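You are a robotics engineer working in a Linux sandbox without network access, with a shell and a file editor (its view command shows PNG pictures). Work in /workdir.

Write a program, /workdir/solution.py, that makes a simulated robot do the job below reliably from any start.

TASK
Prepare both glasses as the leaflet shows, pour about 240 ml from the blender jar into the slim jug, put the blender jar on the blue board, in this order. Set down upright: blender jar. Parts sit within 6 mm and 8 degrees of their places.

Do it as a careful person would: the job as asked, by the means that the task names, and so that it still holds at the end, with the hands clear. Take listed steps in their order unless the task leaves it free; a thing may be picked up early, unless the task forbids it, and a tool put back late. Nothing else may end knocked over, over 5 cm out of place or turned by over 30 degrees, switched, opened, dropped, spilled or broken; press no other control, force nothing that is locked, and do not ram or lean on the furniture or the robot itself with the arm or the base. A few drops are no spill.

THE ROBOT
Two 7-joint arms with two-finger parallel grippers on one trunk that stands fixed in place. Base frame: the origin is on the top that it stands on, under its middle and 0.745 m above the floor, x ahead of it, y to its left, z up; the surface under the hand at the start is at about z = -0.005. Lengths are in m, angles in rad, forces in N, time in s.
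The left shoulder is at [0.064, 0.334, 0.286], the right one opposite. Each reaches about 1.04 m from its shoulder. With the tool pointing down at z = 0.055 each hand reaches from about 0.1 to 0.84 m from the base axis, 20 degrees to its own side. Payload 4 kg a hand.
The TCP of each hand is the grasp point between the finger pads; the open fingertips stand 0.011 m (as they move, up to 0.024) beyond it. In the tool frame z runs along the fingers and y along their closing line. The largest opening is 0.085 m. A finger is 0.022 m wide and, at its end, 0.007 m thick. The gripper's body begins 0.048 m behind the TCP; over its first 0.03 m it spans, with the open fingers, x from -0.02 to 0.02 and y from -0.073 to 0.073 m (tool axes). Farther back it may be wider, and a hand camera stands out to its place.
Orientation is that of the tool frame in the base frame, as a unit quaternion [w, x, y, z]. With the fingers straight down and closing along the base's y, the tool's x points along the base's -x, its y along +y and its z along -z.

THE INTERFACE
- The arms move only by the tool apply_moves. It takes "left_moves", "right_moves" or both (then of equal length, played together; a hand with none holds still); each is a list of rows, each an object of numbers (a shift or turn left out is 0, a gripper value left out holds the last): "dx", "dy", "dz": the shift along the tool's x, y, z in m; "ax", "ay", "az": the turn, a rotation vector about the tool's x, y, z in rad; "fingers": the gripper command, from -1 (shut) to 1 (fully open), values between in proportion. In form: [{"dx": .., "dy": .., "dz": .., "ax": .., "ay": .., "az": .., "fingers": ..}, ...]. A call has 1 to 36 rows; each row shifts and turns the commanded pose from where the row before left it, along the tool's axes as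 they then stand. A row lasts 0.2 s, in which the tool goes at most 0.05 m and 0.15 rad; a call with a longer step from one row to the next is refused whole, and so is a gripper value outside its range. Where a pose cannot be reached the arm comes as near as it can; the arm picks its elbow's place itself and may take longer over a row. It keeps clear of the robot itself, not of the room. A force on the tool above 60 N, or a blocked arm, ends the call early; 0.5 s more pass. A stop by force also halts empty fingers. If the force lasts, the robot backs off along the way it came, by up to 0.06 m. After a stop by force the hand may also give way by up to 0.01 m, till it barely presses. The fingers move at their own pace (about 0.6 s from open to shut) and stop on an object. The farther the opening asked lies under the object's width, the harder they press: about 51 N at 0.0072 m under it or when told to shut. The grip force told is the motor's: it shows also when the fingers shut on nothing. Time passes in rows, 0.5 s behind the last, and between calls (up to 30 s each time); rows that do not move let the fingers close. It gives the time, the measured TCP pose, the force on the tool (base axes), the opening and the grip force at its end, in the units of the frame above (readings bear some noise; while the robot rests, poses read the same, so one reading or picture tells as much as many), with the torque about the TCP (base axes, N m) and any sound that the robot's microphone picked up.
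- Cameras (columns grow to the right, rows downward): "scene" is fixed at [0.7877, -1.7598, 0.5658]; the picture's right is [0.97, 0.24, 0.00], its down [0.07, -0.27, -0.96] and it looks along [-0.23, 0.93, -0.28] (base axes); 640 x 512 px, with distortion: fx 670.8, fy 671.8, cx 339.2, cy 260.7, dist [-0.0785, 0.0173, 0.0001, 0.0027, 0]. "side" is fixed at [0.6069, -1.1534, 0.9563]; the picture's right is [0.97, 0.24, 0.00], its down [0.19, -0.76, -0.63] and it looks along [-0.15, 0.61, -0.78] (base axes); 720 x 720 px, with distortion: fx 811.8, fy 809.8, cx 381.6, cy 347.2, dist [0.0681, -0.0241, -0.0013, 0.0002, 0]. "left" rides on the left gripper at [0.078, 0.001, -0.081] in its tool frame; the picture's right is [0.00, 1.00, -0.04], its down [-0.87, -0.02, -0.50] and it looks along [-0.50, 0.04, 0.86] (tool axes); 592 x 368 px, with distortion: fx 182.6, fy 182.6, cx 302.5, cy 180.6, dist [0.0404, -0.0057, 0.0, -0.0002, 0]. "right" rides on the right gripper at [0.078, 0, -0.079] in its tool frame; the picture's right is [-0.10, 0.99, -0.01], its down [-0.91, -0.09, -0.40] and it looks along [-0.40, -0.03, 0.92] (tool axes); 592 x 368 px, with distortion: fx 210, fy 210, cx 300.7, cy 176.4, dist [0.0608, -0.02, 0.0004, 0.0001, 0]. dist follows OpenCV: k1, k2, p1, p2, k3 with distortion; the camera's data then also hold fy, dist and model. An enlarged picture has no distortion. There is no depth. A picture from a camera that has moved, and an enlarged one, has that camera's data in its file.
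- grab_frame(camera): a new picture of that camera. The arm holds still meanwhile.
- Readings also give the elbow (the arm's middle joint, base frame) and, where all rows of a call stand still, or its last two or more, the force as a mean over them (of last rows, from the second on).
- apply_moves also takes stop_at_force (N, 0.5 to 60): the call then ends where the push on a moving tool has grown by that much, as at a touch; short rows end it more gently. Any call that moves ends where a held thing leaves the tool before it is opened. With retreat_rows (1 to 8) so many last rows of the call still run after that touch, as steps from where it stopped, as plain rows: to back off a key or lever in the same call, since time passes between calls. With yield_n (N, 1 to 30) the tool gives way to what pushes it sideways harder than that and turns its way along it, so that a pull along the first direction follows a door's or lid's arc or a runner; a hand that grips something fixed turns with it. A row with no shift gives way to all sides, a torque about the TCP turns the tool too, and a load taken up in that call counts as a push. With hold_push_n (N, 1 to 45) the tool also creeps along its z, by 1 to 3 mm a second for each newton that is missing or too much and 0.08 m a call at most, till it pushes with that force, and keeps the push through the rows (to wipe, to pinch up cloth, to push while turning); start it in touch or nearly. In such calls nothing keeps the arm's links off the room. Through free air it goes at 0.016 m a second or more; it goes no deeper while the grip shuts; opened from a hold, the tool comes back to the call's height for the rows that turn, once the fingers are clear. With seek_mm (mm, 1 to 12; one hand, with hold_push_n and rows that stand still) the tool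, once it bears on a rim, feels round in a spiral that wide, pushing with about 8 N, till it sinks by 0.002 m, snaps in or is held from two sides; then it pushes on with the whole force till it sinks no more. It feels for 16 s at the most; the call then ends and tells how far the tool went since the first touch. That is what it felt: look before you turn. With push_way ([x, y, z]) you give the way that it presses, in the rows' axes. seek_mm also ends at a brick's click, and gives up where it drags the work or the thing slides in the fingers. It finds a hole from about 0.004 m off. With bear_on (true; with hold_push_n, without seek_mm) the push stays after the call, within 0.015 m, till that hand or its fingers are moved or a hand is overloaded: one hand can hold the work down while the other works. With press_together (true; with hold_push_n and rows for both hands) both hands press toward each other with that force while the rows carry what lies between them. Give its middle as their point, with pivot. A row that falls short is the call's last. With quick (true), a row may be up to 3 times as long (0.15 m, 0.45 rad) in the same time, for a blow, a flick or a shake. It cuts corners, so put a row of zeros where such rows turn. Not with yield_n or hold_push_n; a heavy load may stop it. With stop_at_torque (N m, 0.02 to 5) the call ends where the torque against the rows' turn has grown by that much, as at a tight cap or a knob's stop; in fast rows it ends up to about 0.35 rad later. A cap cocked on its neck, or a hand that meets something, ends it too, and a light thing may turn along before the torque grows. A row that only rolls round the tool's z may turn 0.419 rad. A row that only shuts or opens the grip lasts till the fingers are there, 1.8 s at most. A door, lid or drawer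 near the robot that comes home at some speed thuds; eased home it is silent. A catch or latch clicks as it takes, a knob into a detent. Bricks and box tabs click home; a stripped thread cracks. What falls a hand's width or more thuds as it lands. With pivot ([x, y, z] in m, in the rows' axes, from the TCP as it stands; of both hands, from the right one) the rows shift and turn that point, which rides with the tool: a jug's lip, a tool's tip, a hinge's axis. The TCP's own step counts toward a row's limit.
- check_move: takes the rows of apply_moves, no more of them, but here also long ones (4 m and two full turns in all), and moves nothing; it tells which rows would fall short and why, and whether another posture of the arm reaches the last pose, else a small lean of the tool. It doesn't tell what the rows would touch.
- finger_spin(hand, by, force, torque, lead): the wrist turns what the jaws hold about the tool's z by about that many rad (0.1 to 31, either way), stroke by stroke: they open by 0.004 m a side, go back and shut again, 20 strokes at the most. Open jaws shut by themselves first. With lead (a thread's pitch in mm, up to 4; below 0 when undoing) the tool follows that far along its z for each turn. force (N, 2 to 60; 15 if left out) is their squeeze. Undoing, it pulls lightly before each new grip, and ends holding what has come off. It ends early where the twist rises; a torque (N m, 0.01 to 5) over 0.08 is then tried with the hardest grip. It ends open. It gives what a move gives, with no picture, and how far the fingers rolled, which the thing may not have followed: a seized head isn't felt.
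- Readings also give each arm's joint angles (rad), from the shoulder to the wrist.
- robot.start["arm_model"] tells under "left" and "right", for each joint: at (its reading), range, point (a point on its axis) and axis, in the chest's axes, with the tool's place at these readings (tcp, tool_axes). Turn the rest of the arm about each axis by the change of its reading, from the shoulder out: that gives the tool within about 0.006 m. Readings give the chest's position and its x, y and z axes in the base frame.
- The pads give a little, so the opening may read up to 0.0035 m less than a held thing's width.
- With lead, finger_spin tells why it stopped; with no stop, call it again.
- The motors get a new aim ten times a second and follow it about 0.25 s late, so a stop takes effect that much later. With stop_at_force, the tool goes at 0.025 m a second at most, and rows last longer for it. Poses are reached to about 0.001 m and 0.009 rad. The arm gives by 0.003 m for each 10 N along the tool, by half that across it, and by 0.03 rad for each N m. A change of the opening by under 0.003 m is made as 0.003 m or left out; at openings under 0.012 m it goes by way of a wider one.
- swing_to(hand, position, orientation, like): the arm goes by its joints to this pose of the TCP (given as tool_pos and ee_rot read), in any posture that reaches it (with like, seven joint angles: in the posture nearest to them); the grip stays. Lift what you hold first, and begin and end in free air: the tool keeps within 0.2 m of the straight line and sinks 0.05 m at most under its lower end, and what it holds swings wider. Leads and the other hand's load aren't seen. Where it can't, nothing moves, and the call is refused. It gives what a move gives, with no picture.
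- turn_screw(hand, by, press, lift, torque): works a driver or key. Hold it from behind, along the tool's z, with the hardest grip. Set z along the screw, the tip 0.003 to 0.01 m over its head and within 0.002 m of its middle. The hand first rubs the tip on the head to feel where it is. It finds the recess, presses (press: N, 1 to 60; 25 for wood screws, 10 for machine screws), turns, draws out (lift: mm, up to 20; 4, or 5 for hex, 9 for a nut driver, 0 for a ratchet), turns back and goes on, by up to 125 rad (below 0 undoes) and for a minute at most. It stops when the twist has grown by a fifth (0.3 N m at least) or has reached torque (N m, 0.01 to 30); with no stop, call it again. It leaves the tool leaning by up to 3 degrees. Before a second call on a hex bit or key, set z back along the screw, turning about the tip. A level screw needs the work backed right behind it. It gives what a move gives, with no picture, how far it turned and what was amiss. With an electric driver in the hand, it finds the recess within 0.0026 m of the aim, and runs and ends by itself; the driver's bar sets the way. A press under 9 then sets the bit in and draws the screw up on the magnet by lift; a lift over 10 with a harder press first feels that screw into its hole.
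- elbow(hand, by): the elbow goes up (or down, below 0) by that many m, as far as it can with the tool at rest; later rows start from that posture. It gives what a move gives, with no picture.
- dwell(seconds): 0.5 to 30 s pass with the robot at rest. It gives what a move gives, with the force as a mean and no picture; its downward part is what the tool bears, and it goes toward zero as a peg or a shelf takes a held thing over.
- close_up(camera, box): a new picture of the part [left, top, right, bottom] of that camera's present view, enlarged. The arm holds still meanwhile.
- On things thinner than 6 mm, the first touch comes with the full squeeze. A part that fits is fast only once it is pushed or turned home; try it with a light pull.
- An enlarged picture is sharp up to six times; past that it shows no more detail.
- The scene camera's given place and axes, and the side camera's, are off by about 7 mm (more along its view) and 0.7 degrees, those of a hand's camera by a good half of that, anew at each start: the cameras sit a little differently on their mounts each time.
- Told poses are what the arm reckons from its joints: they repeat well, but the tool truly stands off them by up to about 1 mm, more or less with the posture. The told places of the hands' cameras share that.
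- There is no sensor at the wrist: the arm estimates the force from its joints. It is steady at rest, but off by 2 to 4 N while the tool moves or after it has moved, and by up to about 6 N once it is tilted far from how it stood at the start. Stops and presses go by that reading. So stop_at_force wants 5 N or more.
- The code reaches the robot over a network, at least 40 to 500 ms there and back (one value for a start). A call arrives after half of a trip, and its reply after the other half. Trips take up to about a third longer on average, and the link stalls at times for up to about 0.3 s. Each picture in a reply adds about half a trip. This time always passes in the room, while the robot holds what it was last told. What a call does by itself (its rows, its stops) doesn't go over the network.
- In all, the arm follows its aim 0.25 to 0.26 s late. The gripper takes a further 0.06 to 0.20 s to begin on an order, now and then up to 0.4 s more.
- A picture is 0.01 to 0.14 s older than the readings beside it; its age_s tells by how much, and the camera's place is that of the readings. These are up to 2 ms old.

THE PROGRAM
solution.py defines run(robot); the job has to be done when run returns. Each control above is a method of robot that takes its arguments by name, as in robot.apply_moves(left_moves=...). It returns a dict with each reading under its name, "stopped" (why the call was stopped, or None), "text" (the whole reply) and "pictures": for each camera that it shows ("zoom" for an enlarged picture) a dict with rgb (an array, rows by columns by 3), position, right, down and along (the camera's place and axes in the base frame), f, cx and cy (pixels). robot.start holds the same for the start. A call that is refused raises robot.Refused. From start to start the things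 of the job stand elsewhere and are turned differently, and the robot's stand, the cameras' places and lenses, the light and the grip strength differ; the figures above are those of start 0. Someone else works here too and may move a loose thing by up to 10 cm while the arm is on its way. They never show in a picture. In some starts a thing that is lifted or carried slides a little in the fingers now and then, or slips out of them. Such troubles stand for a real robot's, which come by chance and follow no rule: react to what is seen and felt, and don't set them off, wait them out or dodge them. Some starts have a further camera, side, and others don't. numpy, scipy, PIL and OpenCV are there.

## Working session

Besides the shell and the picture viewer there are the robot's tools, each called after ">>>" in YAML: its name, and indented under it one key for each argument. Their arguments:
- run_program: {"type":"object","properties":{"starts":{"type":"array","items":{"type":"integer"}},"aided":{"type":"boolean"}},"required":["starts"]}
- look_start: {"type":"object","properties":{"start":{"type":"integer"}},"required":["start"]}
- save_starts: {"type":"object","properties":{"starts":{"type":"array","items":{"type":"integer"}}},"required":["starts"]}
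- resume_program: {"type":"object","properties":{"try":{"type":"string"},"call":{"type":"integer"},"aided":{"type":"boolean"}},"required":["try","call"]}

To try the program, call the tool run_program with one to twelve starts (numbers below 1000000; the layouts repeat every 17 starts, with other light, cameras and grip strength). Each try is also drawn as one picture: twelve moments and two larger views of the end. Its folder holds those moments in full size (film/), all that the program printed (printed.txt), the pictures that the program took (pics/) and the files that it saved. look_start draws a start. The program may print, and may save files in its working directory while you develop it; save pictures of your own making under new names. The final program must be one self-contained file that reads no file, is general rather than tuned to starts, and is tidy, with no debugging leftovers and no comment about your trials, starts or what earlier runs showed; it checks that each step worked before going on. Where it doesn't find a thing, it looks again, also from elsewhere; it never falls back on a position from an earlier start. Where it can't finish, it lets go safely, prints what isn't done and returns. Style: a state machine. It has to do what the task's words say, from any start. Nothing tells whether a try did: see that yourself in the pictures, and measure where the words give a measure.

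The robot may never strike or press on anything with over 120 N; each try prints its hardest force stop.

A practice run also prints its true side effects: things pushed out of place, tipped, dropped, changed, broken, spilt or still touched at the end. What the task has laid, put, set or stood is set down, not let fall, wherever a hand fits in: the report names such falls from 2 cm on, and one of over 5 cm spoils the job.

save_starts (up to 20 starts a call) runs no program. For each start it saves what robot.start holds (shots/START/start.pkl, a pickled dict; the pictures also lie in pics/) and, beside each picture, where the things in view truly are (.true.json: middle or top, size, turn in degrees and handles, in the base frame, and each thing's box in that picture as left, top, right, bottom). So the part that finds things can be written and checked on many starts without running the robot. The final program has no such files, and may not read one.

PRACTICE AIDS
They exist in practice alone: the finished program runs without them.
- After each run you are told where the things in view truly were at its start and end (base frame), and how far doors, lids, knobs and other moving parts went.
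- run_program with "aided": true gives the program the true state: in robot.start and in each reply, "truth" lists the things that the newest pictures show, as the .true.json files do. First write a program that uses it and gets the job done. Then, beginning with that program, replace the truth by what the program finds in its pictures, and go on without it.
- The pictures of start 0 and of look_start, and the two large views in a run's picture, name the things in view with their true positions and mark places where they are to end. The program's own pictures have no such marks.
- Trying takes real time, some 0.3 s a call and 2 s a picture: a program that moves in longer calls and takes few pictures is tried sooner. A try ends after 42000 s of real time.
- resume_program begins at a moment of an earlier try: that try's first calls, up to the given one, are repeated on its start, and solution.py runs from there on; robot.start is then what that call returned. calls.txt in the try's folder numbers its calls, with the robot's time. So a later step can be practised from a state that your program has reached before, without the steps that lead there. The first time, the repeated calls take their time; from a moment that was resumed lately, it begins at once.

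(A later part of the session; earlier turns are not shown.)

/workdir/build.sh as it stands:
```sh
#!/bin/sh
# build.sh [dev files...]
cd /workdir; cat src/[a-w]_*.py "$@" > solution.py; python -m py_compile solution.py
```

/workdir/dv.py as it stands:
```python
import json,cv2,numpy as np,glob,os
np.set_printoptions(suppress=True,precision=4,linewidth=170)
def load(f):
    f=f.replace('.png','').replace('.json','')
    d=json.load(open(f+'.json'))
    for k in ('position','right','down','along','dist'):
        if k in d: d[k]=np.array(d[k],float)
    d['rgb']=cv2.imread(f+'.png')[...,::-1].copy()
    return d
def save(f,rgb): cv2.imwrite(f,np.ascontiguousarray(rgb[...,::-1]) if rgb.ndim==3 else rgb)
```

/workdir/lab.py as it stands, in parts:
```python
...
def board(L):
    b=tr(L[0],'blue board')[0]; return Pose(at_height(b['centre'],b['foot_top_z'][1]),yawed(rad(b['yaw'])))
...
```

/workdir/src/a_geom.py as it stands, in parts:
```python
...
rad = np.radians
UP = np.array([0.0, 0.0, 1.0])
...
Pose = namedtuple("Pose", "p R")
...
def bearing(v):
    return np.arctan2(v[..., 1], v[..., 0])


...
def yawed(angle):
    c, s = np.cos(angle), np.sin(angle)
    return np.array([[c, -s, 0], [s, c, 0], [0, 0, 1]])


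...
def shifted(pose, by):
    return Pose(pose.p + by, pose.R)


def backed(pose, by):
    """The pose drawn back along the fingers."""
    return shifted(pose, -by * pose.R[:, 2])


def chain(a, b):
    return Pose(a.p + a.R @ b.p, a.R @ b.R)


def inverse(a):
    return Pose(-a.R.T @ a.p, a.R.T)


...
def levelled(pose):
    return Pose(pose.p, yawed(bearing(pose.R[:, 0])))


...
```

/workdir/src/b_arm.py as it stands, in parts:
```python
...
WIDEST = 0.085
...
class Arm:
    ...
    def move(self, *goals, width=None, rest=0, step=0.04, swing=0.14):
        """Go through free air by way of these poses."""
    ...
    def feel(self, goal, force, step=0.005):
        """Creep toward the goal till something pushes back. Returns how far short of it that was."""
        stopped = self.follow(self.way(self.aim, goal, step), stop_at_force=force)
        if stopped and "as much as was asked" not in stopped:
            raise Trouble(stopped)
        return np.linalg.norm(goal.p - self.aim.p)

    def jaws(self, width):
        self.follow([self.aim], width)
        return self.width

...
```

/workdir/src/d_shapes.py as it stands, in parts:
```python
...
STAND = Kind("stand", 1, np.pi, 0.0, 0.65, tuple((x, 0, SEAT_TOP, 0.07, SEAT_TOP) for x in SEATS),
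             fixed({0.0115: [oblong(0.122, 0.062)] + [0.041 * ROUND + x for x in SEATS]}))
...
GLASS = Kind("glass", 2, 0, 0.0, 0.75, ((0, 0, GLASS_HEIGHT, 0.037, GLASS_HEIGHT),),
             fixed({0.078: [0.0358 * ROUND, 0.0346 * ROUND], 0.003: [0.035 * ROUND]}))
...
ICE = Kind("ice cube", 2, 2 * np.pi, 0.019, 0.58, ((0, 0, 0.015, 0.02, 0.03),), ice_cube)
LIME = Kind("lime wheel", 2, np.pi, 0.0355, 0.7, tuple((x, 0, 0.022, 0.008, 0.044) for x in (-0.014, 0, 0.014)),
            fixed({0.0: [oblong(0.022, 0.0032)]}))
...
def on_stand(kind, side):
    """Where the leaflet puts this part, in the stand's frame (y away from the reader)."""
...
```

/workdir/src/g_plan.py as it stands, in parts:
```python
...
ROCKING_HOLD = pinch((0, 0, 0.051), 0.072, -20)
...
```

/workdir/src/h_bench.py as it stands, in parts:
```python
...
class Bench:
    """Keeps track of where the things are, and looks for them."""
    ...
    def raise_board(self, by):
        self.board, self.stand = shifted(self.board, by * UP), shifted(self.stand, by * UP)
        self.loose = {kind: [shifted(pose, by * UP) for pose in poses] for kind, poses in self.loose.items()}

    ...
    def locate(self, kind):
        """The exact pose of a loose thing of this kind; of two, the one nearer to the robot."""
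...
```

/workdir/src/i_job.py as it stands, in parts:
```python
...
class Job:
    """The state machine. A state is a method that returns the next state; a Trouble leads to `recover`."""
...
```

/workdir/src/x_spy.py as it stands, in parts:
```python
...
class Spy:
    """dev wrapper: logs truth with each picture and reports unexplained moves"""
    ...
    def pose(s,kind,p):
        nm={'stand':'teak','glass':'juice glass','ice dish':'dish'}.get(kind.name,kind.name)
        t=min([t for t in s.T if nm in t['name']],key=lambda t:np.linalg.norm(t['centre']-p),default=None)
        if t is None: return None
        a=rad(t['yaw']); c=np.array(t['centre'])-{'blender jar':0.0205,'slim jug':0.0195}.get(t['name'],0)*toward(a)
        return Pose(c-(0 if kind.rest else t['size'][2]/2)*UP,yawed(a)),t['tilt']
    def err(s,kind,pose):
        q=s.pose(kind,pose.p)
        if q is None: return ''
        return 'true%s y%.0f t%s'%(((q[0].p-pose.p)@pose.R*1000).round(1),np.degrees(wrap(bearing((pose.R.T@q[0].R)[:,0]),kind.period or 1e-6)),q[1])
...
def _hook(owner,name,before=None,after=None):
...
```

>>> run_program:
  starts: [102,103,104,105,106,107]

```text
start 102: the program ran to its end; ended at 1045 s after 385 calls; force stops 0; side effects: none; picture: runs/029_start102/film.png
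truly, at the start (base frame, m): teak glass stand middle [0.495, -0.567, 0.015], turned -46.0 degrees; steel glass saucer middle [0.329, -0.613, 0.016], turned 149.0 degrees; juice glass middle [0.403, -0.371, 0.046], turned -48.0 degrees; big ice cube middle [0.431, -0.733, 0.026], turned 97.0 degrees; lime wheel middle [0.266, -0.385, 0.043], turned -136.0 degrees; steel glass saucer middle [0.242, -0.499, 0.016], turned 26.0 degrees; juice glass middle [0.576, -0.788, 0.046], turned -6.0 degrees; big ice cube middle [0.502, -0.741, 0.026], turned 24.0 degrees; lime wheel middle [0.312, -0.34, 0.043], turned -136.0 degrees; blender jar middle [0.702, -0.66, 0.064], turned 172.0 degrees; slim jug middle [0.622, -0.522, 0.075], turned 143.0 degrees; blue board middle [0.481, -0.581, 0.001], turned -46.0 degrees
truly, at the end (base frame, m): teak glass stand middle [0.494, -0.562, 0.015], turned -45.0 degrees; steel glass saucer middle [0.537, -0.605, 0.028], turned 119.0 degrees; juice glass middle [0.451, -0.518, 0.062], turned -78.0 degrees; big ice cube middle [0.45, -0.516, 0.042], turned -45.0 degrees; lime wheel middle [0.444, -0.483, 0.097], turned 105.0 degrees; steel glass saucer middle [0.451, -0.518, 0.028], turned 13.0 degrees; juice glass middle [0.536, -0.604, 0.062], turned 74.0 degrees; big ice cube middle [0.538, -0.609, 0.042], turned -43.0 degrees; lime wheel middle [0.571, -0.607, 0.097], turned -14.0 degrees; blender jar middle [0.661, -0.677, 0.064], turned -140.0 degrees; slim jug middle [0.622, -0.522, 0.075], turned 143.0 degrees; blue board middle [0.481, -0.581, 0.001], turned -46.0 degrees; oval ice dish middle [0.467, -0.735, 0.013], turned -5.0 degrees; small steel cup middle [0.289, -0.363, 0.027], turned -46.0 degrees; juice leaflet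 middle [0.642, -0.266, 0.128], turned -38.0 degrees
truly, parts that move: yellow sweet box right front ear turns from 90 (shut) to 0 (open) degrees: -0 at the start, -0 to -0 on the way, -0 at the end; yellow sweet box inner wall turns from 90 (shut) to 0 (open) degrees: 0 at the start, 0 to 0 on the way, 0 at the end
Not done: the right ice cube is not in its place; the right lime wheel is not in its place

start 103: the program ran to its end; ended at 2579 s after 978 calls; force stops 0; side effects: none; picture: runs/029_start103/film.png
truly, at the start (base frame, m): teak glass stand middle [0.483, -0.57, 0.01], turned -54.0 degrees; steel glass saucer middle [0.313, -0.577, 0.011], turned 139.0 degrees; juice glass middle [0.387, -0.373, 0.041], turned -11.0 degrees; big ice cube middle [0.445, -0.728, 0.021], turned 89.0 degrees; lime wheel middle [0.248, -0.37, 0.038], turned -138.0 degrees; steel glass saucer middle [0.212, -0.485, 0.011], turned 163.0 degrees; juice glass middle [0.579, -0.767, 0.041], turned 159.0 degrees; big ice cube middle [0.389, -0.723, 0.021], turned -156.0 degrees; lime wheel middle [0.292, -0.331, 0.038], turned -138.0 degrees; blender jar middle [0.685, -0.66, 0.059], turned 82.0 degrees; slim jug middle [0.59, -0.529, 0.07], turned 148.0 degrees; blue board middle [0.452, -0.577, -0.004], turned -48.0 degrees; basket middle [0.443, 0.07, 0.005], turned 131.0 degrees; napkin middle [0.284, -0.069, 0.005], its own corners [[0.299, -0.122, -0.009], [0.209, -0.076, 0.013], [0.227, -0.078, 0.004], [0.377, -0.075, -0.009]], 29% lying open
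truly, at the end (base frame, m): teak glass stand middle [0.483, -0.57, 0.01], turned -54.0 degrees; steel glass saucer middle [0.519, -0.618, 0.023], turned 103.0 degrees; juice glass middle [0.446, -0.517, 0.057], turned -24.0 degrees; big ice cube middle [0.519, -0.618, 0.037], turned -54.0 degrees; lime wheel middle [0.359, -0.444, 0.005], turned -62.0 degrees; steel glass saucer middle [0.447, -0.519, 0.023], turned 143.0 degrees; juice glass middle [0.519, -0.618, 0.057], turned -152.0 degrees; big ice cube middle [0.446, -0.516, 0.037], turned -51.0 degrees; lime wheel middle [0.443, -0.482, 0.092], turned 97.0 degrees; blender jar middle [0.685, -0.66, 0.059], turned 82.0 degrees; slim jug middle [0.59, -0.529, 0.07], turned 148.0 degrees; blue board middle [0.453, -0.577, -0.004], turned -48.0 degrees; oval ice dish middle [0.417, -0.73, 0.008], turned -175.0 degrees; small steel cup middle [0.27, -0.35, 0.022], turned -48.0 degrees; juice leaflet middle [0.691, -0.344, 0.123], turned -47.0 degrees; napkin middle [0.284, -0.069, 0.005], its own corners [[0.299, -0.122, -0.009], [0.209, -0.076, 0.013], [0.227, -0.078, 0.004], [0.377, -0.075, -0.009]], 29% lying open
truly, parts that move: yellow sweet box right front ear turns from 90 (shut) to 0 (open) degrees: -0 at the start, -0 to -0 on the way, -0 at the end; yellow sweet box right side turns from 90 (shut) to 0 (open) degrees: 0 at the start, 0 to 0 on the way, 0 at the end; yellow sweet box inner wall turns from 90 (shut) to 0 (open) degrees: 0 at the start, 0 to 0 on the way, 0 at the end; yellow sweet box right back ear turns from 90 (shut) to 0 (open) degrees: 0 at the start, 0 to 0 on the way, 0 at the end
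place: stopped in row 15 (right hand): the held thing left the tool; the commanded pose is now the measured one
fetch: no lime wheel is found
fetch: no lime wheel is found
fetch: no lime wheel is found
fetch: no lime wheel is found
fetch: no lime wheel is found
fetch: no lime wheel is found
fetch: no lime wheel is found
fetch: no lime wheel is found
fetch: no lime wheel is found
fetch: no lime wheel is found
Not done: the right lime wheel is not in its place; the left ice cube is not in its place; the right ice cube is not in its place; the jug is seen to hold 0 ml instead of 240; the blender jar is not seen to stand on the board

start 104: the program ran to its end; ended at 543 s after 232 calls; force stops 0; side effects: none; picture: runs/029_start104/film.png
truly, at the start (base frame, m): teak glass stand middle [0.484, -0.552, 0.013], turned -54.0 degrees; steel glass saucer middle [0.332, -0.58, 0.014], turned 10.0 degrees; juice glass middle [0.374, -0.384, 0.044], turned -137.0 degrees; big ice cube middle [0.403, -0.742, 0.024], turned 143.0 degrees; lime wheel middle [0.246, -0.365, 0.038], turned -136.0 degrees; steel glass saucer middle [0.213, -0.488, 0.014], turned -117.0 degrees; juice glass middle [0.57, -0.729, 0.044], turned 63.0 degrees; big ice cube middle [0.416, -0.691, 0.024], turned -22.0 degrees; lime wheel middle [0.291, -0.322, 0.038], turned -136.0 degrees; blender jar middle [0.705, -0.637, 0.062], turned -149.0 degrees; slim jug middle [0.595, -0.493, 0.073], turned 178.0 degrees; blue board middle [0.461, -0.561, -0.001], turned -46.0 degrees; basket middle [0.431, 0.071, 0.008], turned 134.0 degrees; small steel cup middle [0.269, -0.344, 0.024], turned -46.0 degrees; napkin middle [0.28, -0.076, 0.008], its own corners [[0.297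, -0.128, -0.006], [0.204, -0.086, 0.016], [0.223, -0.087, 0.007], [0.373, -0.077, -0.006]], 29% lying open
truly, at the end (base frame, m): teak glass stand middle [0.485, -0.551, 0.013], turned -54.0 degrees; steel glass saucer middle [0.522, -0.6, 0.026], turned 17.0 degrees; juice glass middle [0.448, -0.497, 0.06], turned -162.0 degrees; big ice cube middle [0.522, -0.6, 0.04], turned -58.0 degrees; lime wheel middle [0.445, -0.462, 0.095], turned 96.0 degrees; steel glass saucer middle [0.448, -0.5, 0.026], turned -156.0 degrees; juice glass middle [0.521, -0.6, 0.06], turned 70.0 degrees; big ice cube middle [0.448, -0.495, 0.04], turned -56.0 degrees; lime wheel middle [0.554, -0.613, 0.095], turned 157.0 degrees; blender jar middle [0.638, -0.666, 0.062], turned -139.0 degrees; slim jug middle [0.596, -0.493, 0.073], turned 178.0 degrees; blue board middle [0.461, -0.561, -0.001], turned -46.0 degrees; oval ice dish middle [0.406, -0.714, 0.011], turned 86.0 degrees; small steel cup middle [0.268, -0.344, 0.024], turned -46.0 degrees; juice leaflet middle [0.685, -0.309, 0.126], turned -37.0 degrees; basket middle [0.431, 0.071, 0.008], turned 134.0 degrees
truly, parts that move: yellow sweet box right front ear turns from 90 (shut) to 0 (open) degrees: -0 at the start, -0 to -0 on the way, -0 at the end; yellow sweet box inner wall turns from 90 (shut) to 0 (open) degrees: 0 at the start, 0 to 0 on the way, 0 at the end
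Done; the jug holds about 242 ml.

start 105: the program ran to its end; ended at 712 s after 251 calls; force stops 0; side effects: none; picture: runs/029_start105/film.png
truly, at the start (base frame, m): teak glass stand middle [0.468, -0.56, 0.012], turned -47.0 degrees; steel glass saucer middle [0.298, -0.598, 0.013], turned -128.0 degrees; juice glass middle [0.376, -0.407, 0.044], turned -34.0 degrees; big ice cube middle [0.381, -0.746, 0.023], turned -157.0 degrees; lime wheel middle [0.245, -0.372, 0.04], turned -137.0 degrees; steel glass saucer middle [0.231, -0.475, 0.013], turned 38.0 degrees; juice glass middle [0.559, -0.75, 0.044], turned -48.0 degrees; big ice cube middle [0.423, -0.712, 0.023], turned -170.0 degrees; lime wheel middle [0.287, -0.333, 0.04], turned -137.0 degrees; blender jar middle [0.676, -0.655, 0.061], turned -174.0 degrees; slim jug middle [0.588, -0.512, 0.072], turned -172.0 degrees; blue board middle [0.454, -0.574, -0.002], turned -47.0 degrees; basket middle [0.412, 0.068, 0.007], turned 133.0 degrees; juice leaflet middle [0.617, -0.268, 0.125], turned -43.0 degrees; napkin middle [0.26, -0.079, 0.007], its own corners [[0.277, -0.131, -0.007], [0.185, -0.089, 0.016], [0.203, -0.09, 0.006], [0.353, -0.08, -0.007]], 29% lying open
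truly, at the end (base frame, m): teak glass stand middle [0.468, -0.56, 0.012], turned -47.0 degrees; steel glass saucer middle [0.51, -0.604, 0.025], turned -157.0 degrees; juice glass middle [0.425, -0.513, 0.06], turned -34.0 degrees; big ice cube middle [0.428, -0.514, 0.039], turned -47.0 degrees; lime wheel middle [0.418, -0.479, 0.094], turned 103.0 degrees; steel glass saucer middle [0.426, -0.514, 0.025], turned 38.0 degrees; juice glass middle [0.511, -0.605, 0.06], turned -9.0 degrees; big ice cube middle [0.51, -0.605, 0.039], turned -47.0 degrees; lime wheel middle [0.544, -0.614, 0.094], turned 163.0 degrees; blender jar middle [0.644, -0.664, 0.061], turned -140.0 degrees; slim jug middle [0.588, -0.512, 0.072], turned -172.0 degrees; blue board middle [0.454, -0.574, -0.002], turned -47.0 degrees; oval ice dish middle [0.412, -0.731, 0.01], turned 19.0 degrees; small steel cup middle [0.266, -0.352, 0.024], turned -47.0 degrees; juice leaflet middle [0.617, -0.268, 0.125], turned -43.0 degrees; basket middle [0.412, 0.068, 0.007], turned 133.0 degrees
truly, parts that move: yellow sweet box right front ear turns from 90 (shut) to 0 (open) degrees: -0 at the start, -0 to -0 on the way, -0 at the end; yellow sweet box inner wall turns from 90 (shut) to 0 (open) degrees: 0 at the start, 0 to 0 on the way, 0 at the end
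Done; the jug holds about 243 ml.

start 106: the program ran to its end; ended at 640 s after 265 calls; force stops 0; side effects: none; picture: runs/029_start106/film.png
truly, at the start (base frame, m): teak glass stand middle [0.469, -0.564, 0.012], turned -42.0 degrees; steel glass saucer middle [0.333, -0.619, 0.013], turned 90.0 degrees; juice glass middle [0.402, -0.364, 0.044], turned -57.0 degrees; big ice cube middle [0.416, -0.686, 0.023], turned 43.0 degrees; lime wheel middle [0.26, -0.383, 0.04], turned -137.0 degrees; steel glass saucer middle [0.229, -0.497, 0.013], turned 139.0 degrees; juice glass middle [0.59, -0.753, 0.044], turned 157.0 degrees; big ice cube middle [0.436, -0.739, 0.023], turned -156.0 degrees; lime wheel middle [0.307, -0.34, 0.04], turned -137.0 degrees; blender jar middle [0.705, -0.664, 0.061], turned 88.0 degrees; slim jug middle [0.617, -0.534, 0.072], turned 136.0 degrees; blue board middle [0.469, -0.585, -0.002], turned -47.0 degrees; basket middle [0.459, 0.036, 0.007], turned 133.0 degrees; napkin middle [0.304, -0.108, 0.007], its own corners [[0.321, -0.161, -0.007], [0.229, -0.118, 0.016], [0.248, -0.119, 0.006], [0.398, -0.111, -0.007]], 29% lying open
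truly, at the end (base frame, m): teak glass stand middle [0.469, -0.565, 0.012], turned -42.0 degrees; steel glass saucer middle [0.515, -0.606, 0.025], turned 111.0 degrees; juice glass middle [0.425, -0.524, 0.06], turned -64.0 degrees; big ice cube middle [0.424, -0.524, 0.039], turned -38.0 degrees; lime wheel middle [0.413, -0.492, 0.094], turned -69.0 degrees; steel glass saucer middle [0.424, -0.523, 0.025], turned 129.0 degrees; juice glass middle [0.515, -0.606, 0.06], turned -134.0 degrees; big ice cube middle [0.515, -0.608, 0.039], turned -37.0 degrees; lime wheel middle [0.55, -0.612, 0.094], turned -12.0 degrees; blender jar middle [0.626, -0.674, 0.061], turned -139.0 degrees; slim jug middle [0.617, -0.534, 0.072], turned 136.0 degrees; blue board middle [0.469, -0.585, -0.002], turned -47.0 degrees; oval ice dish middle [0.429, -0.712, 0.01], turned -76.0 degrees; small steel cup middle [0.284, -0.361, 0.024], turned -47.0 degrees; juice leaflet middle [0.703, -0.366, 0.125], turned -43.0 degrees; coffee filter leaflet middle [0.26, 0.376, 0.125], turned -47.0 degrees
truly, parts that move: yellow sweet box right front ear turns from 90 (shut) to 0 (open) degrees: -0 at the start, -0 to -0 on the way, -0 at the end; yellow sweet box inner wall turns from 90 (shut) to 0 (open) degrees: 0 at the start, 0 to 0 on the way, 0 at the end
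Done; the jug holds about 242 ml.

start 107: the program ran to its end; ended at 546 s after 227 calls; force stops 0; side effects: none; picture: runs/029_start107/film.png
truly, at the start (base frame, m): teak glass stand middle [0.465, -0.546, 0.014], turned -48.0 degrees; steel glass saucer middle [0.294, -0.595, 0.015], turned -19.0 degrees; juice glass middle [0.381, -0.36, 0.046], turned 39.0 degrees; big ice cube middle [0.39, -0.742, 0.025], turned -125.0 degrees; lime wheel middle [0.245, -0.355, 0.041], turned -138.0 degrees; steel glass saucer middle [0.234, -0.466, 0.015], turned 167.0 degrees; juice glass middle [0.562, -0.763, 0.046], turned -142.0 degrees; big ice cube middle [0.43, -0.692, 0.025], turned -27.0 degrees; lime wheel middle [0.286, -0.317, 0.041], turned -138.0 degrees; blender jar middle [0.681, -0.66, 0.063], turned -118.0 degrees; slim jug middle [0.594, -0.513, 0.074], turned -179.0 degrees; blue board middle [0.451, -0.56, 0.0], turned -48.0 degrees; basket middle [0.44, 0.071, 0.009], turned 132.0 degrees; napkin middle [0.283, -0.071, 0.009], its own corners [[0.299, -0.124, -0.005], [0.208, -0.08, 0.018], [0.227, -0.081, 0.008], [0.376, -0.075, -0.005]], 29% lying open
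truly, at the end (base frame, m): teak glass stand middle [0.466, -0.547, 0.014], turned -48.0 degrees; steel glass saucer middle [0.508, -0.592, 0.027], turned -50.0 degrees; juice glass middle [0.424, -0.499, 0.062], turned 24.0 degrees; big ice cube middle [0.505, -0.592, 0.041], turned -49.0 degrees; lime wheel middle [0.417, -0.465, 0.097], turned 102.0 degrees; steel glass saucer middle [0.424, -0.502, 0.027], turned 92.0 degrees; juice glass middle [0.507, -0.591, 0.062], turned -97.0 degrees; big ice cube middle [0.424, -0.502, 0.041], turned -45.0 degrees; lime wheel middle [0.541, -0.601, 0.097], turned 162.0 degrees; blender jar middle [0.624, -0.671, 0.063], turned -140.0 degrees; slim jug middle [0.594, -0.513, 0.074], turned -179.0 degrees; blue board middle [0.451, -0.56, 0.0], turned -48.0 degrees; oval ice dish middle [0.411, -0.723, 0.012], turned 60.0 degrees; small steel cup middle [0.266, -0.336, 0.026], turned -48.0 degrees; juice leaflet middle [0.669, -0.331, 0.127], turned -46.0 degrees; basket middle [0.44, 0.071, 0.009], turned 132.0 degrees
truly, parts that move: yellow sweet box right front ear turns from 90 (shut) to 0 (open) degrees: -0 at the start, -0 to -0 on the way, -0 at the end; yellow sweet box inner wall turns from 90 (shut) to 0 (open) degrees: 0 at the start, 0 to 0 on the way, 0 at the end
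Done; the jug holds about 245 ml.
```

```bash
cd /workdir; cat > ends.py <<'EOF'
"""judge pasted 'truly, at the end' lines from stdin"""
import sys,re,numpy as np
for l in sys.stdin:
    if 'middle' not in l: continue
    T=[(n.strip(),np.array(eval(p)),float(a)) for n,p,a in re.findall(r'([a-z ]+) middle (\[[^\]]*\]), turned (\S+) deg',l)]
    g=lambda n:[t for t in T if n in t[0]]
    _,s,a=g('teak')[0]; z=lambda p:complex(*(p-s)[:2])*np.exp(-1j*np.radians(a)); o=[]
    for n,r,per,h in (('saucer',0,0,13),('juice glass',0,0,47.5),('ice cube',0,360,27),('lime',0.035,180,82)):
        for _,p,y in sorted(g(n),key=lambda t:z(t[1]).real):
            k=z(p).real>0; ang=(150,30)[k] if r else 0
            d=z(p)-(-0.062,0.062)[k]-r*np.exp(1j*np.radians(ang))
            o.append('%s %.1f'%(n[-5:] if r==0 else n,np.hypot(abs(d)*1000,(p-s)[2]*1000-h))+('/%d'%abs((y-a-ang+per/2)%per-per/2) if per else ''))
    print(l[:8],*o,'jar %.3f jug %.3f'%(g('blender')[0][1][2]-s[2],g('slim')[0][1][2]-s[2]))
EOF
python - <<'EOF'
from lab import *
import json
r='runs/029_start102'
C=[l.split() for l in open(r+'/calls.txt')]
P=[c for c in C if c[3] in('close_up','grab_frame')]
F=[f for f in sorted(glob.glob(r+'/pics/*.png')) if '/000_' not in f]
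st=Pose(np.array([0.495,-0.567,0]),yawed(rad(-46)))
print(len(P),len(F))
for k,(c,f) in enumerate(zip(P,F)):
    d=json.load(open(f[:-3]+'json'))
    print(k,c[0],c[1],f[-12:-4],((d['position']-st.p)@st.R*1000).round(),end=' | ' if k%3<2 else '\n')
EOF
```

```text
121 121
0 2 3.7 02_scene [1115. -556.  592.] | 1 3 4.4 03_right [-434.  -42.  561.] | 2 6 17.5 07_right [ 19. -28. 407.]
3 8 23.1 10_right [-151.  -28.  347.] | 4 10 27.4 12_right [ 139. -127.  327.] | 5 12 32.2 15_right [  49. -168.  337.]
6 14 36.9 17_right [218.  -8. 337.] | 7 16 43.2 21_right [138.  12. 347.] | 8 18 47.0 23_right [ -81. -108.  327.]
9 20 52.6 26_right [-12. -58. 317.] | 10 22 68.9 029_zoom [ -1.  -1. 295.] | 11 29 90.0 039_zoom [ -1.   0. 295.]
12 33 101.4 044_zoom [  0.  -1. 295.] | 13 35 106.3 047_zoom [-225. -134.  296.] | 14 37 115.0 050_zoom [ -74. -167.  131.]
15 46 138.4 062_zoom [ -1.   1. 296.] | 16 50 149.8 067_zoom [ -1.  -1. 295.] | 17 52 154.9 070_zoom [ -83. -152.  296.]
18 54 163.1 073_zoom [  32. -254.  131.] | 19 63 187.4 084_zoom [ -1.   1. 296.] | 20 65 195.5 086_zoom [-61.  -0. 296.]
21 67 199.2 089_zoom [-206.   72.  296.] | 22 69 205.7 091_zoom [-104.  130.  168.] | 23 78 230.8 102_zoom [-62.  -0. 296.]
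24 80 238.2 105_zoom [ 63.   0. 296.] | 25 82 243.2 107_zoom [214. -95. 296.] | 26 84 248.5 109_zoom [245. -65. 211.]
27 93 275.4 120_zoom [ 63.  -0. 296.] | 28 95 278.6 122_zoom [ -0.   1. 295.] | 29 97 286.6 125_zoom [-62.   0. 295.]
30 99 290.4 127_zoom [  79. -156.  295.] | 31 101 300.0 129_zoom [  17. -120.  196.] | 32 111 332.3 141_zoom [-62.  -0. 294.]
33 113 340.1 144_zoom [  1.   0. 293.] | 34 115 348.1 146_zoom [-61.   0. 294.] | 35 117 352.8 148_zoom [ 27. -87. 177.]
36 121 360.5 153_zoom [ 14. -75. 139.] | 37 123 363.4 155_zoom [ 15. -75. 138.] | 38 125 366.3 157_zoom [ 15. -76. 138.]
39 127 369.2 159_zoom [ 14. -75. 139.] | 40 129 372.0 161_zoom [ 15. -75. 138.] | 41 135 384.6 168_zoom [-61.  -0. 296.]
42 137 392.2 170_zoom [ 62.   0. 296.] | 43 139 399.3 173_zoom [ 120. -115.  295.] | 44 141 406.7 175_zoom [153. -50. 196.]
45 151 437.1 186_zoom [ 63.   1. 295.] | 46 153 440.5 188_zoom [  1.   0. 295.] | 47 155 448.5 190_zoom [-61.   1. 295.]
48 157 452.6 193_zoom [-309.  -29.  295.] | 49 159 455.5 195_zoom [-288.  -37.  296.] | 50 161 463.9 197_zoom [-292.  116.  140.]
51 163 471.2 199_zoom [-291.  -37.  295.] | 52 180 520.6 218_zoom [-63.   1. 296.] | 53 182 524.6 220_zoom [ -1.   1. 296.]
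54 184 528.3 222_zoom [ 61.   2. 296.] | 55 186 535.2 225_zoom [-306.   24.  297.] | 56 188 538.2 227_zoom [-291.   27.  296.]
57 190 544.0 229_zoom [-292.  -26.  217.] | 58 200 574.7 240_zoom [ 61.   2. 295.] | 59 202 578.0 242_zoom [ -1.   1. 296.]
60 204 583.8 244_zoom [146.  59. 265.] | 61 214 610.1 255_zoom [ 62.   2. 295.] | 62 216 613.3 257_zoom [ -1.   2. 296.]
63 218 616.9 259_zoom [ 61.   2. 295.] | 64 220 624.8 261_zoom [  -5. -108.  179.] | 65 224 632.0 265_zoom [  3. -93. 140.]
66 226 634.9 267_zoom [  4. -92. 140.] | 67 228 637.7 270_zoom [  3. -92. 140.] | 68 230 640.6 272_zoom [  3. -92. 140.]
69 232 643.5 274_zoom [  3. -92. 140.] | 70 234 646.5 276_zoom [  3. -92. 141.] | 71 240 662.8 282_zoom [ 61.   2. 295.]
72 242 665.9 284_zoom [  0.   2. 296.] | 73 244 669.6 287_zoom [ 61.   3. 295.] | 74 246 677.6 289_zoom [  -4. -106.  180.]
75 250 685.5 293_zoom [  5. -91. 141.] | 76 252 688.3 295_zoom [  5. -92. 141.] | 77 254 691.1 297_zoom [  5. -91. 141.]
78 260 706.9 304_zoom [ 61.   2. 296.] | 79 262 710.2 306_zoom [ -0.   2. 296.] | 80 264 713.8 308_zoom [ 59.   3. 296.]
81 266 721.9 310_zoom [  -5. -105.  180.] | 82 270 729.0 314_zoom [  4. -90. 141.] | 83 272 731.8 316_zoom [  4. -89. 141.]
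84 274 734.7 318_zoom [  4. -89. 141.] | 85 280 750.8 325_zoom [ 58.   3. 297.] | 86 282 754.0 327_zoom [ -4.   3. 297.]
87 284 758.4 329_zoom [-66.   3. 297.] | 88 286 762.6 331_zoom [ 58.   3. 297.] | 89 288 766.0 333_zoom [ -4.   4. 297.]
90 290 769.7 335_zoom [ 58.   4. 297.] | 91 292 777.8 337_zoom [  -8. -108.  181.] | 92 296 785.5 341_zoom [  0. -92. 141.]
93 302 801.7 348_zoom [ 58.   4. 298.] | 94 304 805.1 350_zoom [ -4.   4. 297.] | 95 306 808.7 352_zoom [ 55.   5. 298.]
96 308 816.9 354_zoom [  -7. -103.  182.] | 97 312 824.1 358_zoom [  1. -89. 142.] | 98 314 827.6 360_zoom [ -3. -86. 143.]
99 320 843.3 367_zoom [ 56.   5. 299.] | 100 322 846.6 369_zoom [ 56.   5. 299.] | 101 324 854.7 371_zoom [ -10. -103.  183.]
102 328 861.9 375_zoom [ -2. -88. 143.] | 103 334 878.1 382_zoom [ 56.   5. 297.] | 104 336 883.1 384_zoom [223. 103. 296.]
105 338 887.7 386_zoom [281.  55. 316.] | 106 340 894.2 388_zoom [150.  88. 316.] | 107 342 900.3 390_zoom [ 72. 131. 296.]
108 344 907.5 392_zoom [223. 103. 296.] | 109 346 913.2 394_zoom [213.  95. 250.] | 110 353 930.9 402_zoom [ 71. 130. 295.]
111 355 938.1 404_zoom [221.  63. 296.] | 112 357 945.1 406_zoom [196.  19. 251.] | 113 361 954.6 10_right [206.  42. 247.]
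114 364 963.6 13_right [176.  37. 295.] | 115 374 1004.8 424_zoom [195.  61. 296.] | 116 376 1009.4 426_zoom [249.  20. 316.]
117 378 1015.9 428_zoom [118.  54. 316.] | 118 380 1022.0 430_zoom [ 72. 129. 296.] | 119 382 1029.1 432_zoom [129.  82. 316.]
120 384 1036.4 435_zoom [ -2. 116. 316.] | 
```

```bash
cd /workdir && cat > pick.py <<'EOF'
import sys,glob,cv2,numpy as np
r=sys.argv[1]; F=[f for f in sorted(glob.glob('runs/'+r+'/pics/*.png'),key=lambda f:int(f.split('/')[-1].split('_')[0])) if '/000_' not in f]
K=[int(a) for a in sys.argv[3:]]; cols=int(sys.argv[2]); w=1400//cols; h=w*3//4
W=np.zeros((h*-(-len(K)//cols),w*cols,3),np.uint8)
for i,k in enumerate(K):
    im=cv2.imread(F[k]); s=min(w/im.shape[1],h/im.shape[0]); im=cv2.resize(im,None,fx=s,fy=s,interpolation=cv2.INTER_AREA)[:h,:w]
    cv2.putText(im,str(k),(4,20),0,0.7,(0,255,255),2); W[i//cols*h:i//cols*h+im.shape[0],i%cols*w:i%cols*w+im.shape[1]]=im
cv2.imwrite('tmp/pick.png',W)
EOF
python pick.py 029_start102 4 46 52 53 58 61 62 65 71 78 85 99 103
```

```text
(no output)
```

View /workdir/tmp/pick.png

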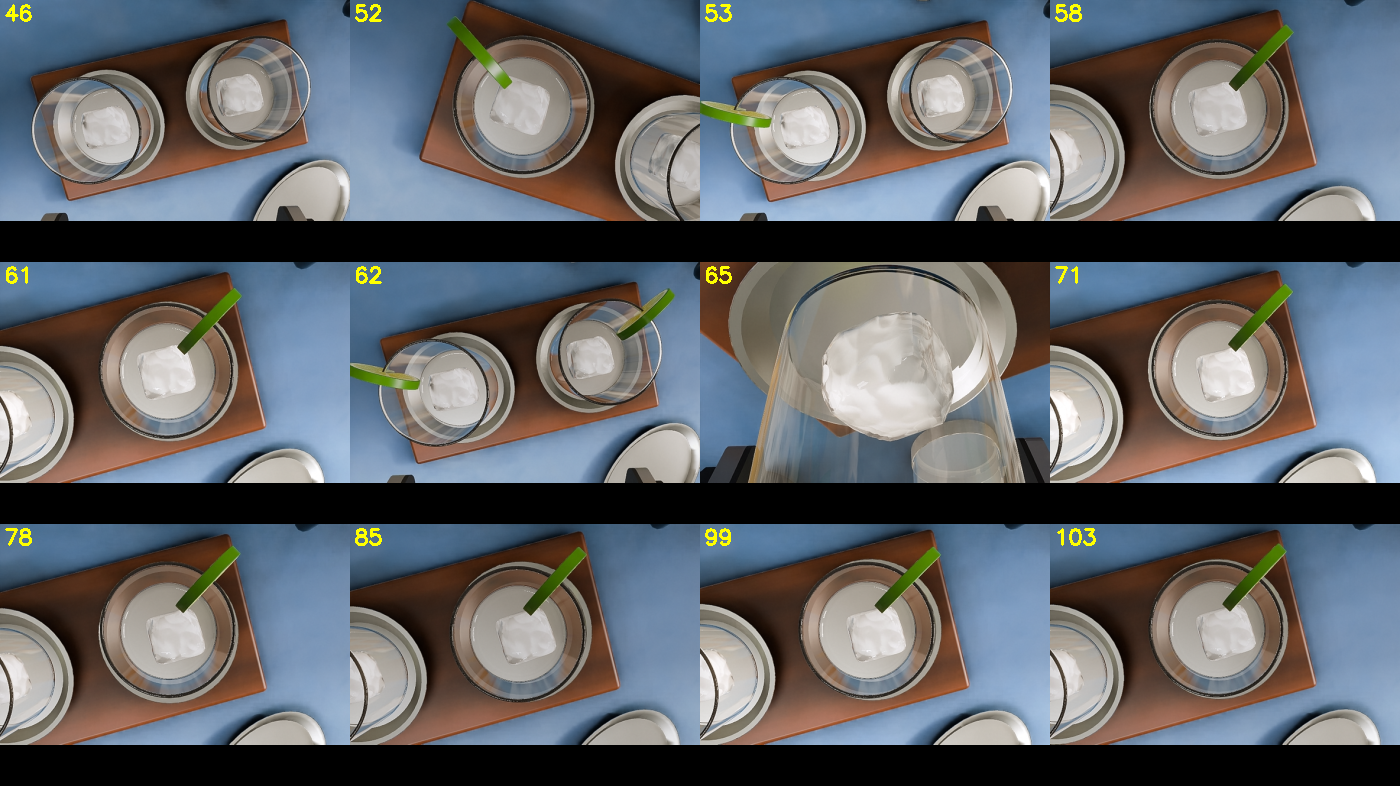

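```bash
cd /workdir && python - <<'EOF'
import pickle,numpy as np
s=pickle.load(open('shots/0/start.pkl','rb'))
m=s['arm_model']['right']
open('src/y_again.py','w').write('''
def prepare(spy):
    r=spy.r; spy.start=dict(r.dwell(seconds=0.5),arm_model={'right':dict(point=%r,tcp=np.array(%r))},pictures={c:r.grab_frame(camera=c)['pictures'][c] for c in ('scene','right')})
def again(spy,job,done,placed=None,stop=True):
    """go on after a survey with `done` steps behind"""
    P=set(job.steps[:placed or done]); del job.steps[:done]
    init=Bench.__init__
    def init2(b,*a): init(b,*a); b.placed=P
    Bench.__init__=init2
    def make_room(j): j.arm.move(shifted(j.arm.aim,max(0,0.22-j.arm.aim.p[2])*UP)); return j.survey
    def touch(j):
        j.bench.raise_board([t['foot_top_z'][1] for t in spy.T if 'board' in t['name']][0]-0.0005-j.bench.board.p[2]); j.bench.locate(STAND); j.height_known=True; return j.inspect
    Job.make_room=make_room; Job.touch=touch
    if stop: Job.gauge=lambda j:j.report
'''%(np.array(m['point']).tolist(),list(map(float,m['tcp']))))
open('src/y_rock.py','w').write('''
def tweak(spy,job):
    again(spy,job,7,8)
    _hook(Eye,'picture_of',after=lambda r,e,k,*a:job.load and print('      held',spy.err(GLASS,chain(job.arm.pose,inverse(job.load.hold))),'aim-pose',((job.arm.aim.p-job.arm.pose.p)*1000).round(1)))
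''')
EOF
./build.sh src/x_spy.py src/y_again.py src/y_rock.py; sed -n 209,218p runs/029_start102/calls.txt
```

```text
209 595.9 s apply_moves
210 602.7 s apply_moves
211 604.1 s apply_moves
212 606.0 s apply_moves
213 609.6 s apply_moves
214 610.1 s close_up
215 612.9 s apply_moves
216 613.3 s close_up
217 616.5 s apply_moves
218 616.9 s close_up
```

>>> resume_program:
  try: "029_start102"
  call: 200
  aided: true

```text
start 102: the program ran to its end; ended at 702 s after 51 calls; force stops 0; side effects: none; picture: runs/030_start102/film.png
truly, at the start (base frame, m): teak glass stand middle [0.495, -0.567, 0.015], turned -46.0 degrees; steel glass saucer middle [0.329, -0.613, 0.016], turned 149.0 degrees; juice glass middle [0.403, -0.371, 0.046], turned -48.0 degrees; big ice cube middle [0.431, -0.733, 0.026], turned 97.0 degrees; lime wheel middle [0.266, -0.385, 0.043], turned -136.0 degrees; steel glass saucer middle [0.242, -0.499, 0.016], turned 26.0 degrees; juice glass middle [0.576, -0.788, 0.046], turned -6.0 degrees; big ice cube middle [0.502, -0.741, 0.026], turned 24.0 degrees; lime wheel middle [0.312, -0.34, 0.043], turned -136.0 degrees; blender jar middle [0.702, -0.66, 0.064], turned 172.0 degrees; slim jug middle [0.622, -0.522, 0.075], turned 143.0 degrees; blue board middle [0.481, -0.581, 0.001], turned -46.0 degrees
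truly, at the end (base frame, m): teak glass stand middle [0.495, -0.567, 0.015], turned -46.0 degrees; steel glass saucer middle [0.538, -0.611, 0.028], turned 119.0 degrees; juice glass middle [0.452, -0.521, 0.062], turned -78.0 degrees; big ice cube middle [0.451, -0.52, 0.042], turned -45.0 degrees; lime wheel middle [0.445, -0.486, 0.097], turned 105.0 degrees; steel glass saucer middle [0.453, -0.523, 0.028], turned 12.0 degrees; juice glass middle [0.539, -0.609, 0.062], turned 70.0 degrees; big ice cube middle [0.538, -0.609, 0.042], turned -47.0 degrees; lime wheel middle [0.573, -0.619, 0.097], turned -16.0 degrees; blender jar middle [0.702, -0.66, 0.064], turned 172.0 degrees; slim jug middle [0.622, -0.522, 0.075], turned 143.0 degrees; blue board middle [0.481, -0.581, 0.001], turned -46.0 degrees; oval ice dish middle [0.467, -0.735, 0.013], turned -5.0 degrees; small steel cup middle [0.289, -0.363, 0.027], turned -46.0 degrees; juice leaflet middle [0.642, -0.266, 0.128], turned -38.0 degrees; mango sweet middle [0.837, -0.571, 0.041], turned 136.0 degrees
truly, parts that move: yellow sweet box right front ear turns from 90 (shut) to 0 (open) degrees: -0 at the start, -0 to -0 on the way, -0 at the end
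```

```bash
cd /workdir && cut -c1-170 runs/030_start102/printed.txt | head -70
```

```text
SURVEY 1 t579 lime wheel1
   20 z0 0.0042 by -0.0028 [0.007]
   20 survey stand:1 blender jar:2 ice dish:2 slim jug:3 ice cube:3 lime wheel:6 lime wheel:5 glass:3 ice cube:3 glass:3 saucer:1 saucer:3
   20 z0 0.0065 by 0.0023 [0.007]
   24 fit stand 0.83 [2.  0.7] -0 true[-1.4  0.3  0.5] y-0 t0
   26 fit glass 1.34 [-2.3  1. ] -0 true[-0.3  1.5  0. ] y0 t0
   26 fit lime wheel 1.75 [0.6 3.5] 1 true[ 0.5  0.7 -0. ] y-0 t0
   28 fit stand 0.97 [-0. -0.] 0 true[-1.3  0.4  0.5] y-0 t0
   28 strain 0.11
   30 fit lime wheel 1.63 [3.1 0. ] -1 true[-3.6 -0.8 -0. ] y1 t0
   32 grasp b5 s0 f0 w 0.006 34.9 F [ 0.9  0.5 -0.9] true[-0.7 -0.6 -0.4] y-0 t1 j3 0.2
PLACE 32 t665 lime wheel1
   34 carry b5 s0 f0 w 0.006 34.3 F [1.1 0.1 0.5] true[-0.3  0.  -0.6] y-0 t0 j3 0.2
   36 slot_in b5 s0 f0 w 0.006 34.2 F [1.3 1.3 1.5] true[-0.6 -0.9 -0.2] y-0 t0 j3 0.2
   40 fit glass 1.33 [-2.3  1. ] 0 true[-0.3  1.6  0. ] y0 t0
   40 fit lime wheel 1.57 [ 0.6 -0.1] 0 true[0.4 1.1 0. ] y-0 t0
   42 fit glass 1.23 [-1.7  1.1] 0 true[-0.6  0.7  0. ] y-0 t0
   42 fit ice cube 0.88 [-1.7  0.1] 1 true[-0.3  0.6  0.5] y0 t0
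   44 fit stand 0.95 [-0.2  0. ] 0 true[-1.2  0.4  0.5] y-0 t0
   46 fit glass 1.32 [-2.1  1.1] -0 true[-0.3  1.5  0. ] y0 t0
   46 fit ice cube 0.89 [-0.7  0.2] -1 true[-0.3  0.6  0.5] y-0 t0
   48 fit stand 0.88 [0.3 0.2] -0 true[-1.4  0.1  0.5] y-0 t0
Not done: the jug is seen to hold 0 ml instead of 240; the blender jar is not seen to stand on the board
END saucer true[1.2 0.4 0. ] y-0 t0 true[-0.5  0.4  0. ] y0 t0
END glass true[-1.   1.  -0.5] y-0 t0 true[-1.2  2.5 -0.5] y-0 t0
END ice cube true[-2.4  1.   0. ] y1 t0 true[-1.9  1.8  0. ] y-1 t0
END lime wheel true[ 2.  -2.1 -0.5] y1 t0 true[ 0.6  2.5 -0.5] y0 t0
END [('jar', 0, 0.064), ('jug', 0, 0.075)]
FIN 48 701.2 18.804372124
                                                                                                                                                                          
```

```bash
cd /workdir
cat > src/y_peek.py <<'EOF'

def run(robot):
    spy=Spy(robot); prepare(spy); job=spy.job=Job(spy); arm=job.arm
    def show(tag):
        spy.grab_frame(camera='right')
        g=chain(arm.pose,inverse(ROCKING_HOLD)); st=spy.pose(STAND,g.p)[0]; seat=chain(st,on_stand(GLASS,1))
        print(tag,'in hand',spy.err(GLASS,g),'yaw',np.degrees(bearing((st.R.T@g.R)[:,0])).round(),'| on stand',spy.err(GLASS,seat),'| believed',((g.p-seat.p)@st.R*1000).round(1),(g.R[:,2]@st.R).round(3),'| ice',spy.err(ICE,chain(st,on_stand(ICE,1))),'| lime',spy.err(LIME,chain(st,on_stand(LIME,1))),'F',arm.force,arm.width,arm.squeeze)
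        return g,seat
    g,seat=show('held')
    print([t for t in spy.T if 'juice glass' in t['name']])
    g=Pose(seat.p,levelled(g).R)
    arm.move(chain(shifted(g,0.008*UP),ROCKING_HOLD),step=0.001); show('over')
    print(arm.feel(shifted(chain(g,ROCKING_HOLD),-0.003*UP),6,0.002)); show('down')
    arm.jaws(WIDEST); show('open')
    arm.move(backed(arm.aim,0.05),step=0.012); show('away')
EOF
./build.sh src/x_spy.py src/y_again.py src/y_peek.py
```

```text
(no output)
```

>>> resume_program:
  try: "029_start102"
  call: 234
  aided: true

```text
start 102: the program ran to its end; ended at 662 s after 12 calls; force stops 0; side effects: none; picture: runs/031_start102/film.png
truly, at the start (base frame, m): teak glass stand middle [0.495, -0.567, 0.015], turned -46.0 degrees; steel glass saucer middle [0.329, -0.613, 0.016], turned 149.0 degrees; juice glass middle [0.403, -0.371, 0.046], turned -48.0 degrees; big ice cube middle [0.431, -0.733, 0.026], turned 97.0 degrees; lime wheel middle [0.266, -0.385, 0.043], turned -136.0 degrees; steel glass saucer middle [0.242, -0.499, 0.016], turned 26.0 degrees; juice glass middle [0.576, -0.788, 0.046], turned -6.0 degrees; big ice cube middle [0.502, -0.741, 0.026], turned 24.0 degrees; lime wheel middle [0.312, -0.34, 0.043], turned -136.0 degrees; blender jar middle [0.702, -0.66, 0.064], turned 172.0 degrees; slim jug middle [0.622, -0.522, 0.075], turned 143.0 degrees; blue board middle [0.481, -0.581, 0.001], turned -46.0 degrees
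truly, at the end (base frame, m): teak glass stand middle [0.495, -0.566, 0.015], turned -46.0 degrees; steel glass saucer middle [0.538, -0.61, 0.028], turned 120.0 degrees; juice glass middle [0.452, -0.521, 0.062], turned -78.0 degrees; big ice cube middle [0.451, -0.519, 0.042], turned -45.0 degrees; lime wheel middle [0.445, -0.486, 0.097], turned 105.0 degrees; steel glass saucer middle [0.453, -0.522, 0.028], turned 12.0 degrees; juice glass middle [0.538, -0.611, 0.062], turned 73.0 degrees; big ice cube middle [0.537, -0.615, 0.042], turned -45.0 degrees; lime wheel middle [0.573, -0.616, 0.097], turned -14.0 degrees; blender jar middle [0.702, -0.66, 0.064], turned 172.0 degrees; slim jug middle [0.622, -0.522, 0.075], turned 143.0 degrees; blue board middle [0.481, -0.581, 0.001], turned -46.0 degrees; oval ice dish middle [0.467, -0.735, 0.013], turned -5.0 degrees; mango sweet middle [0.837, -0.571, 0.041], turned 136.0 degrees; small steel cup middle [0.289, -0.363, 0.027], turned -46.0 degrees; juice leaflet middle [0.642, -0.266, 0.128], turned -38.0 degrees
held in hand true[0.3 0.4 1. ] y-0 t0 yaw 60.0 | on stand true[-4.1  2.4  7.5] y-0 t0 | believed [-3.8  2.   6.5] [0.002 0.005 1.   ] | ice true[-1.1 -1.8  7. ] y1 t0 | lime true[-2.3  9.   6.5] y2 t1 F [ 0.2  1.2 -0.7] 0.072 29.6
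[{'name': 'juice glass', 'centre': [0.452, -0.521, 0.062], 'size': [0.073, 0.072, 0.079], 'yaw': -78.0, 'tilt': 0, 'foot_top_z': [0.023, 0.102]}, {'name': 'juice glass', 'centre': [0.537, -0.606, 0.07], 'size': [0.073, 0.072, 0.079], 'yaw': 73.0, 'tilt': 0, 'foot_top_z': [0.03, 0.109]}]
over in hand true[-0.7  0.6  0.5] y0 t0 yaw 60.0 | on stand true[-0.5  0.4  8.5] y-0 t0 | believed [0.3 0.7 8. ] [-0.002 -0.003  1.   ] | ice true[ 3.1 -3.1  9. ] y1 t0 | lime true[-0.2  5.4  8.5] y2 t0 F [ 0.4  2.3 -1.3] 0.072 29.6
0.0
down in hand true[-0.   0.2  0.4] y0 t0 yaw 60.0 | on stand true[ 0.9  0.4 -0.5] y-0 t0 | believed [ 1.1  0.3 -0.9] [-0.002 -0.003  1.   ] | ice true[ 3.1 -3.1  0. ] y1 t0 | lime true[ 0.1  4.4 -0.5] y2 t0 F [0.7 1.8 3.5] 0.072 29.4
open in hand true[-0.7  0.3  0.4] y-0 t0 yaw 60.0 | on stand true[ 0.2 -0.3 -0.5] y-0 t0 | believed [ 0.8  0.1 -0.9] [ 0.001 -0.003  1.   ] | ice true[ 2.4 -3.8  0. ] y1 t0 | lime true[ 0.1  4.4 -0.5] y2 t0 F [0.9 2.3 0.5] 0.0853 0.0
away in hand true[ 16.1  -0.3 -44.6] y0 t0 yaw 60.0 | on stand true[ 0.2 -0.3 -0.5] y-0 t0 | believed [ -8.  -14.3  44. ] [-0.002 -0.003  1.   ] | ice true[ 2.4 -3.8  0. ] y1 t0 | lime true[ 0.1  4.4 -0.5] y2 t0 F [ 0.5  2.5 -1. ] 0.0853 0.0
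```

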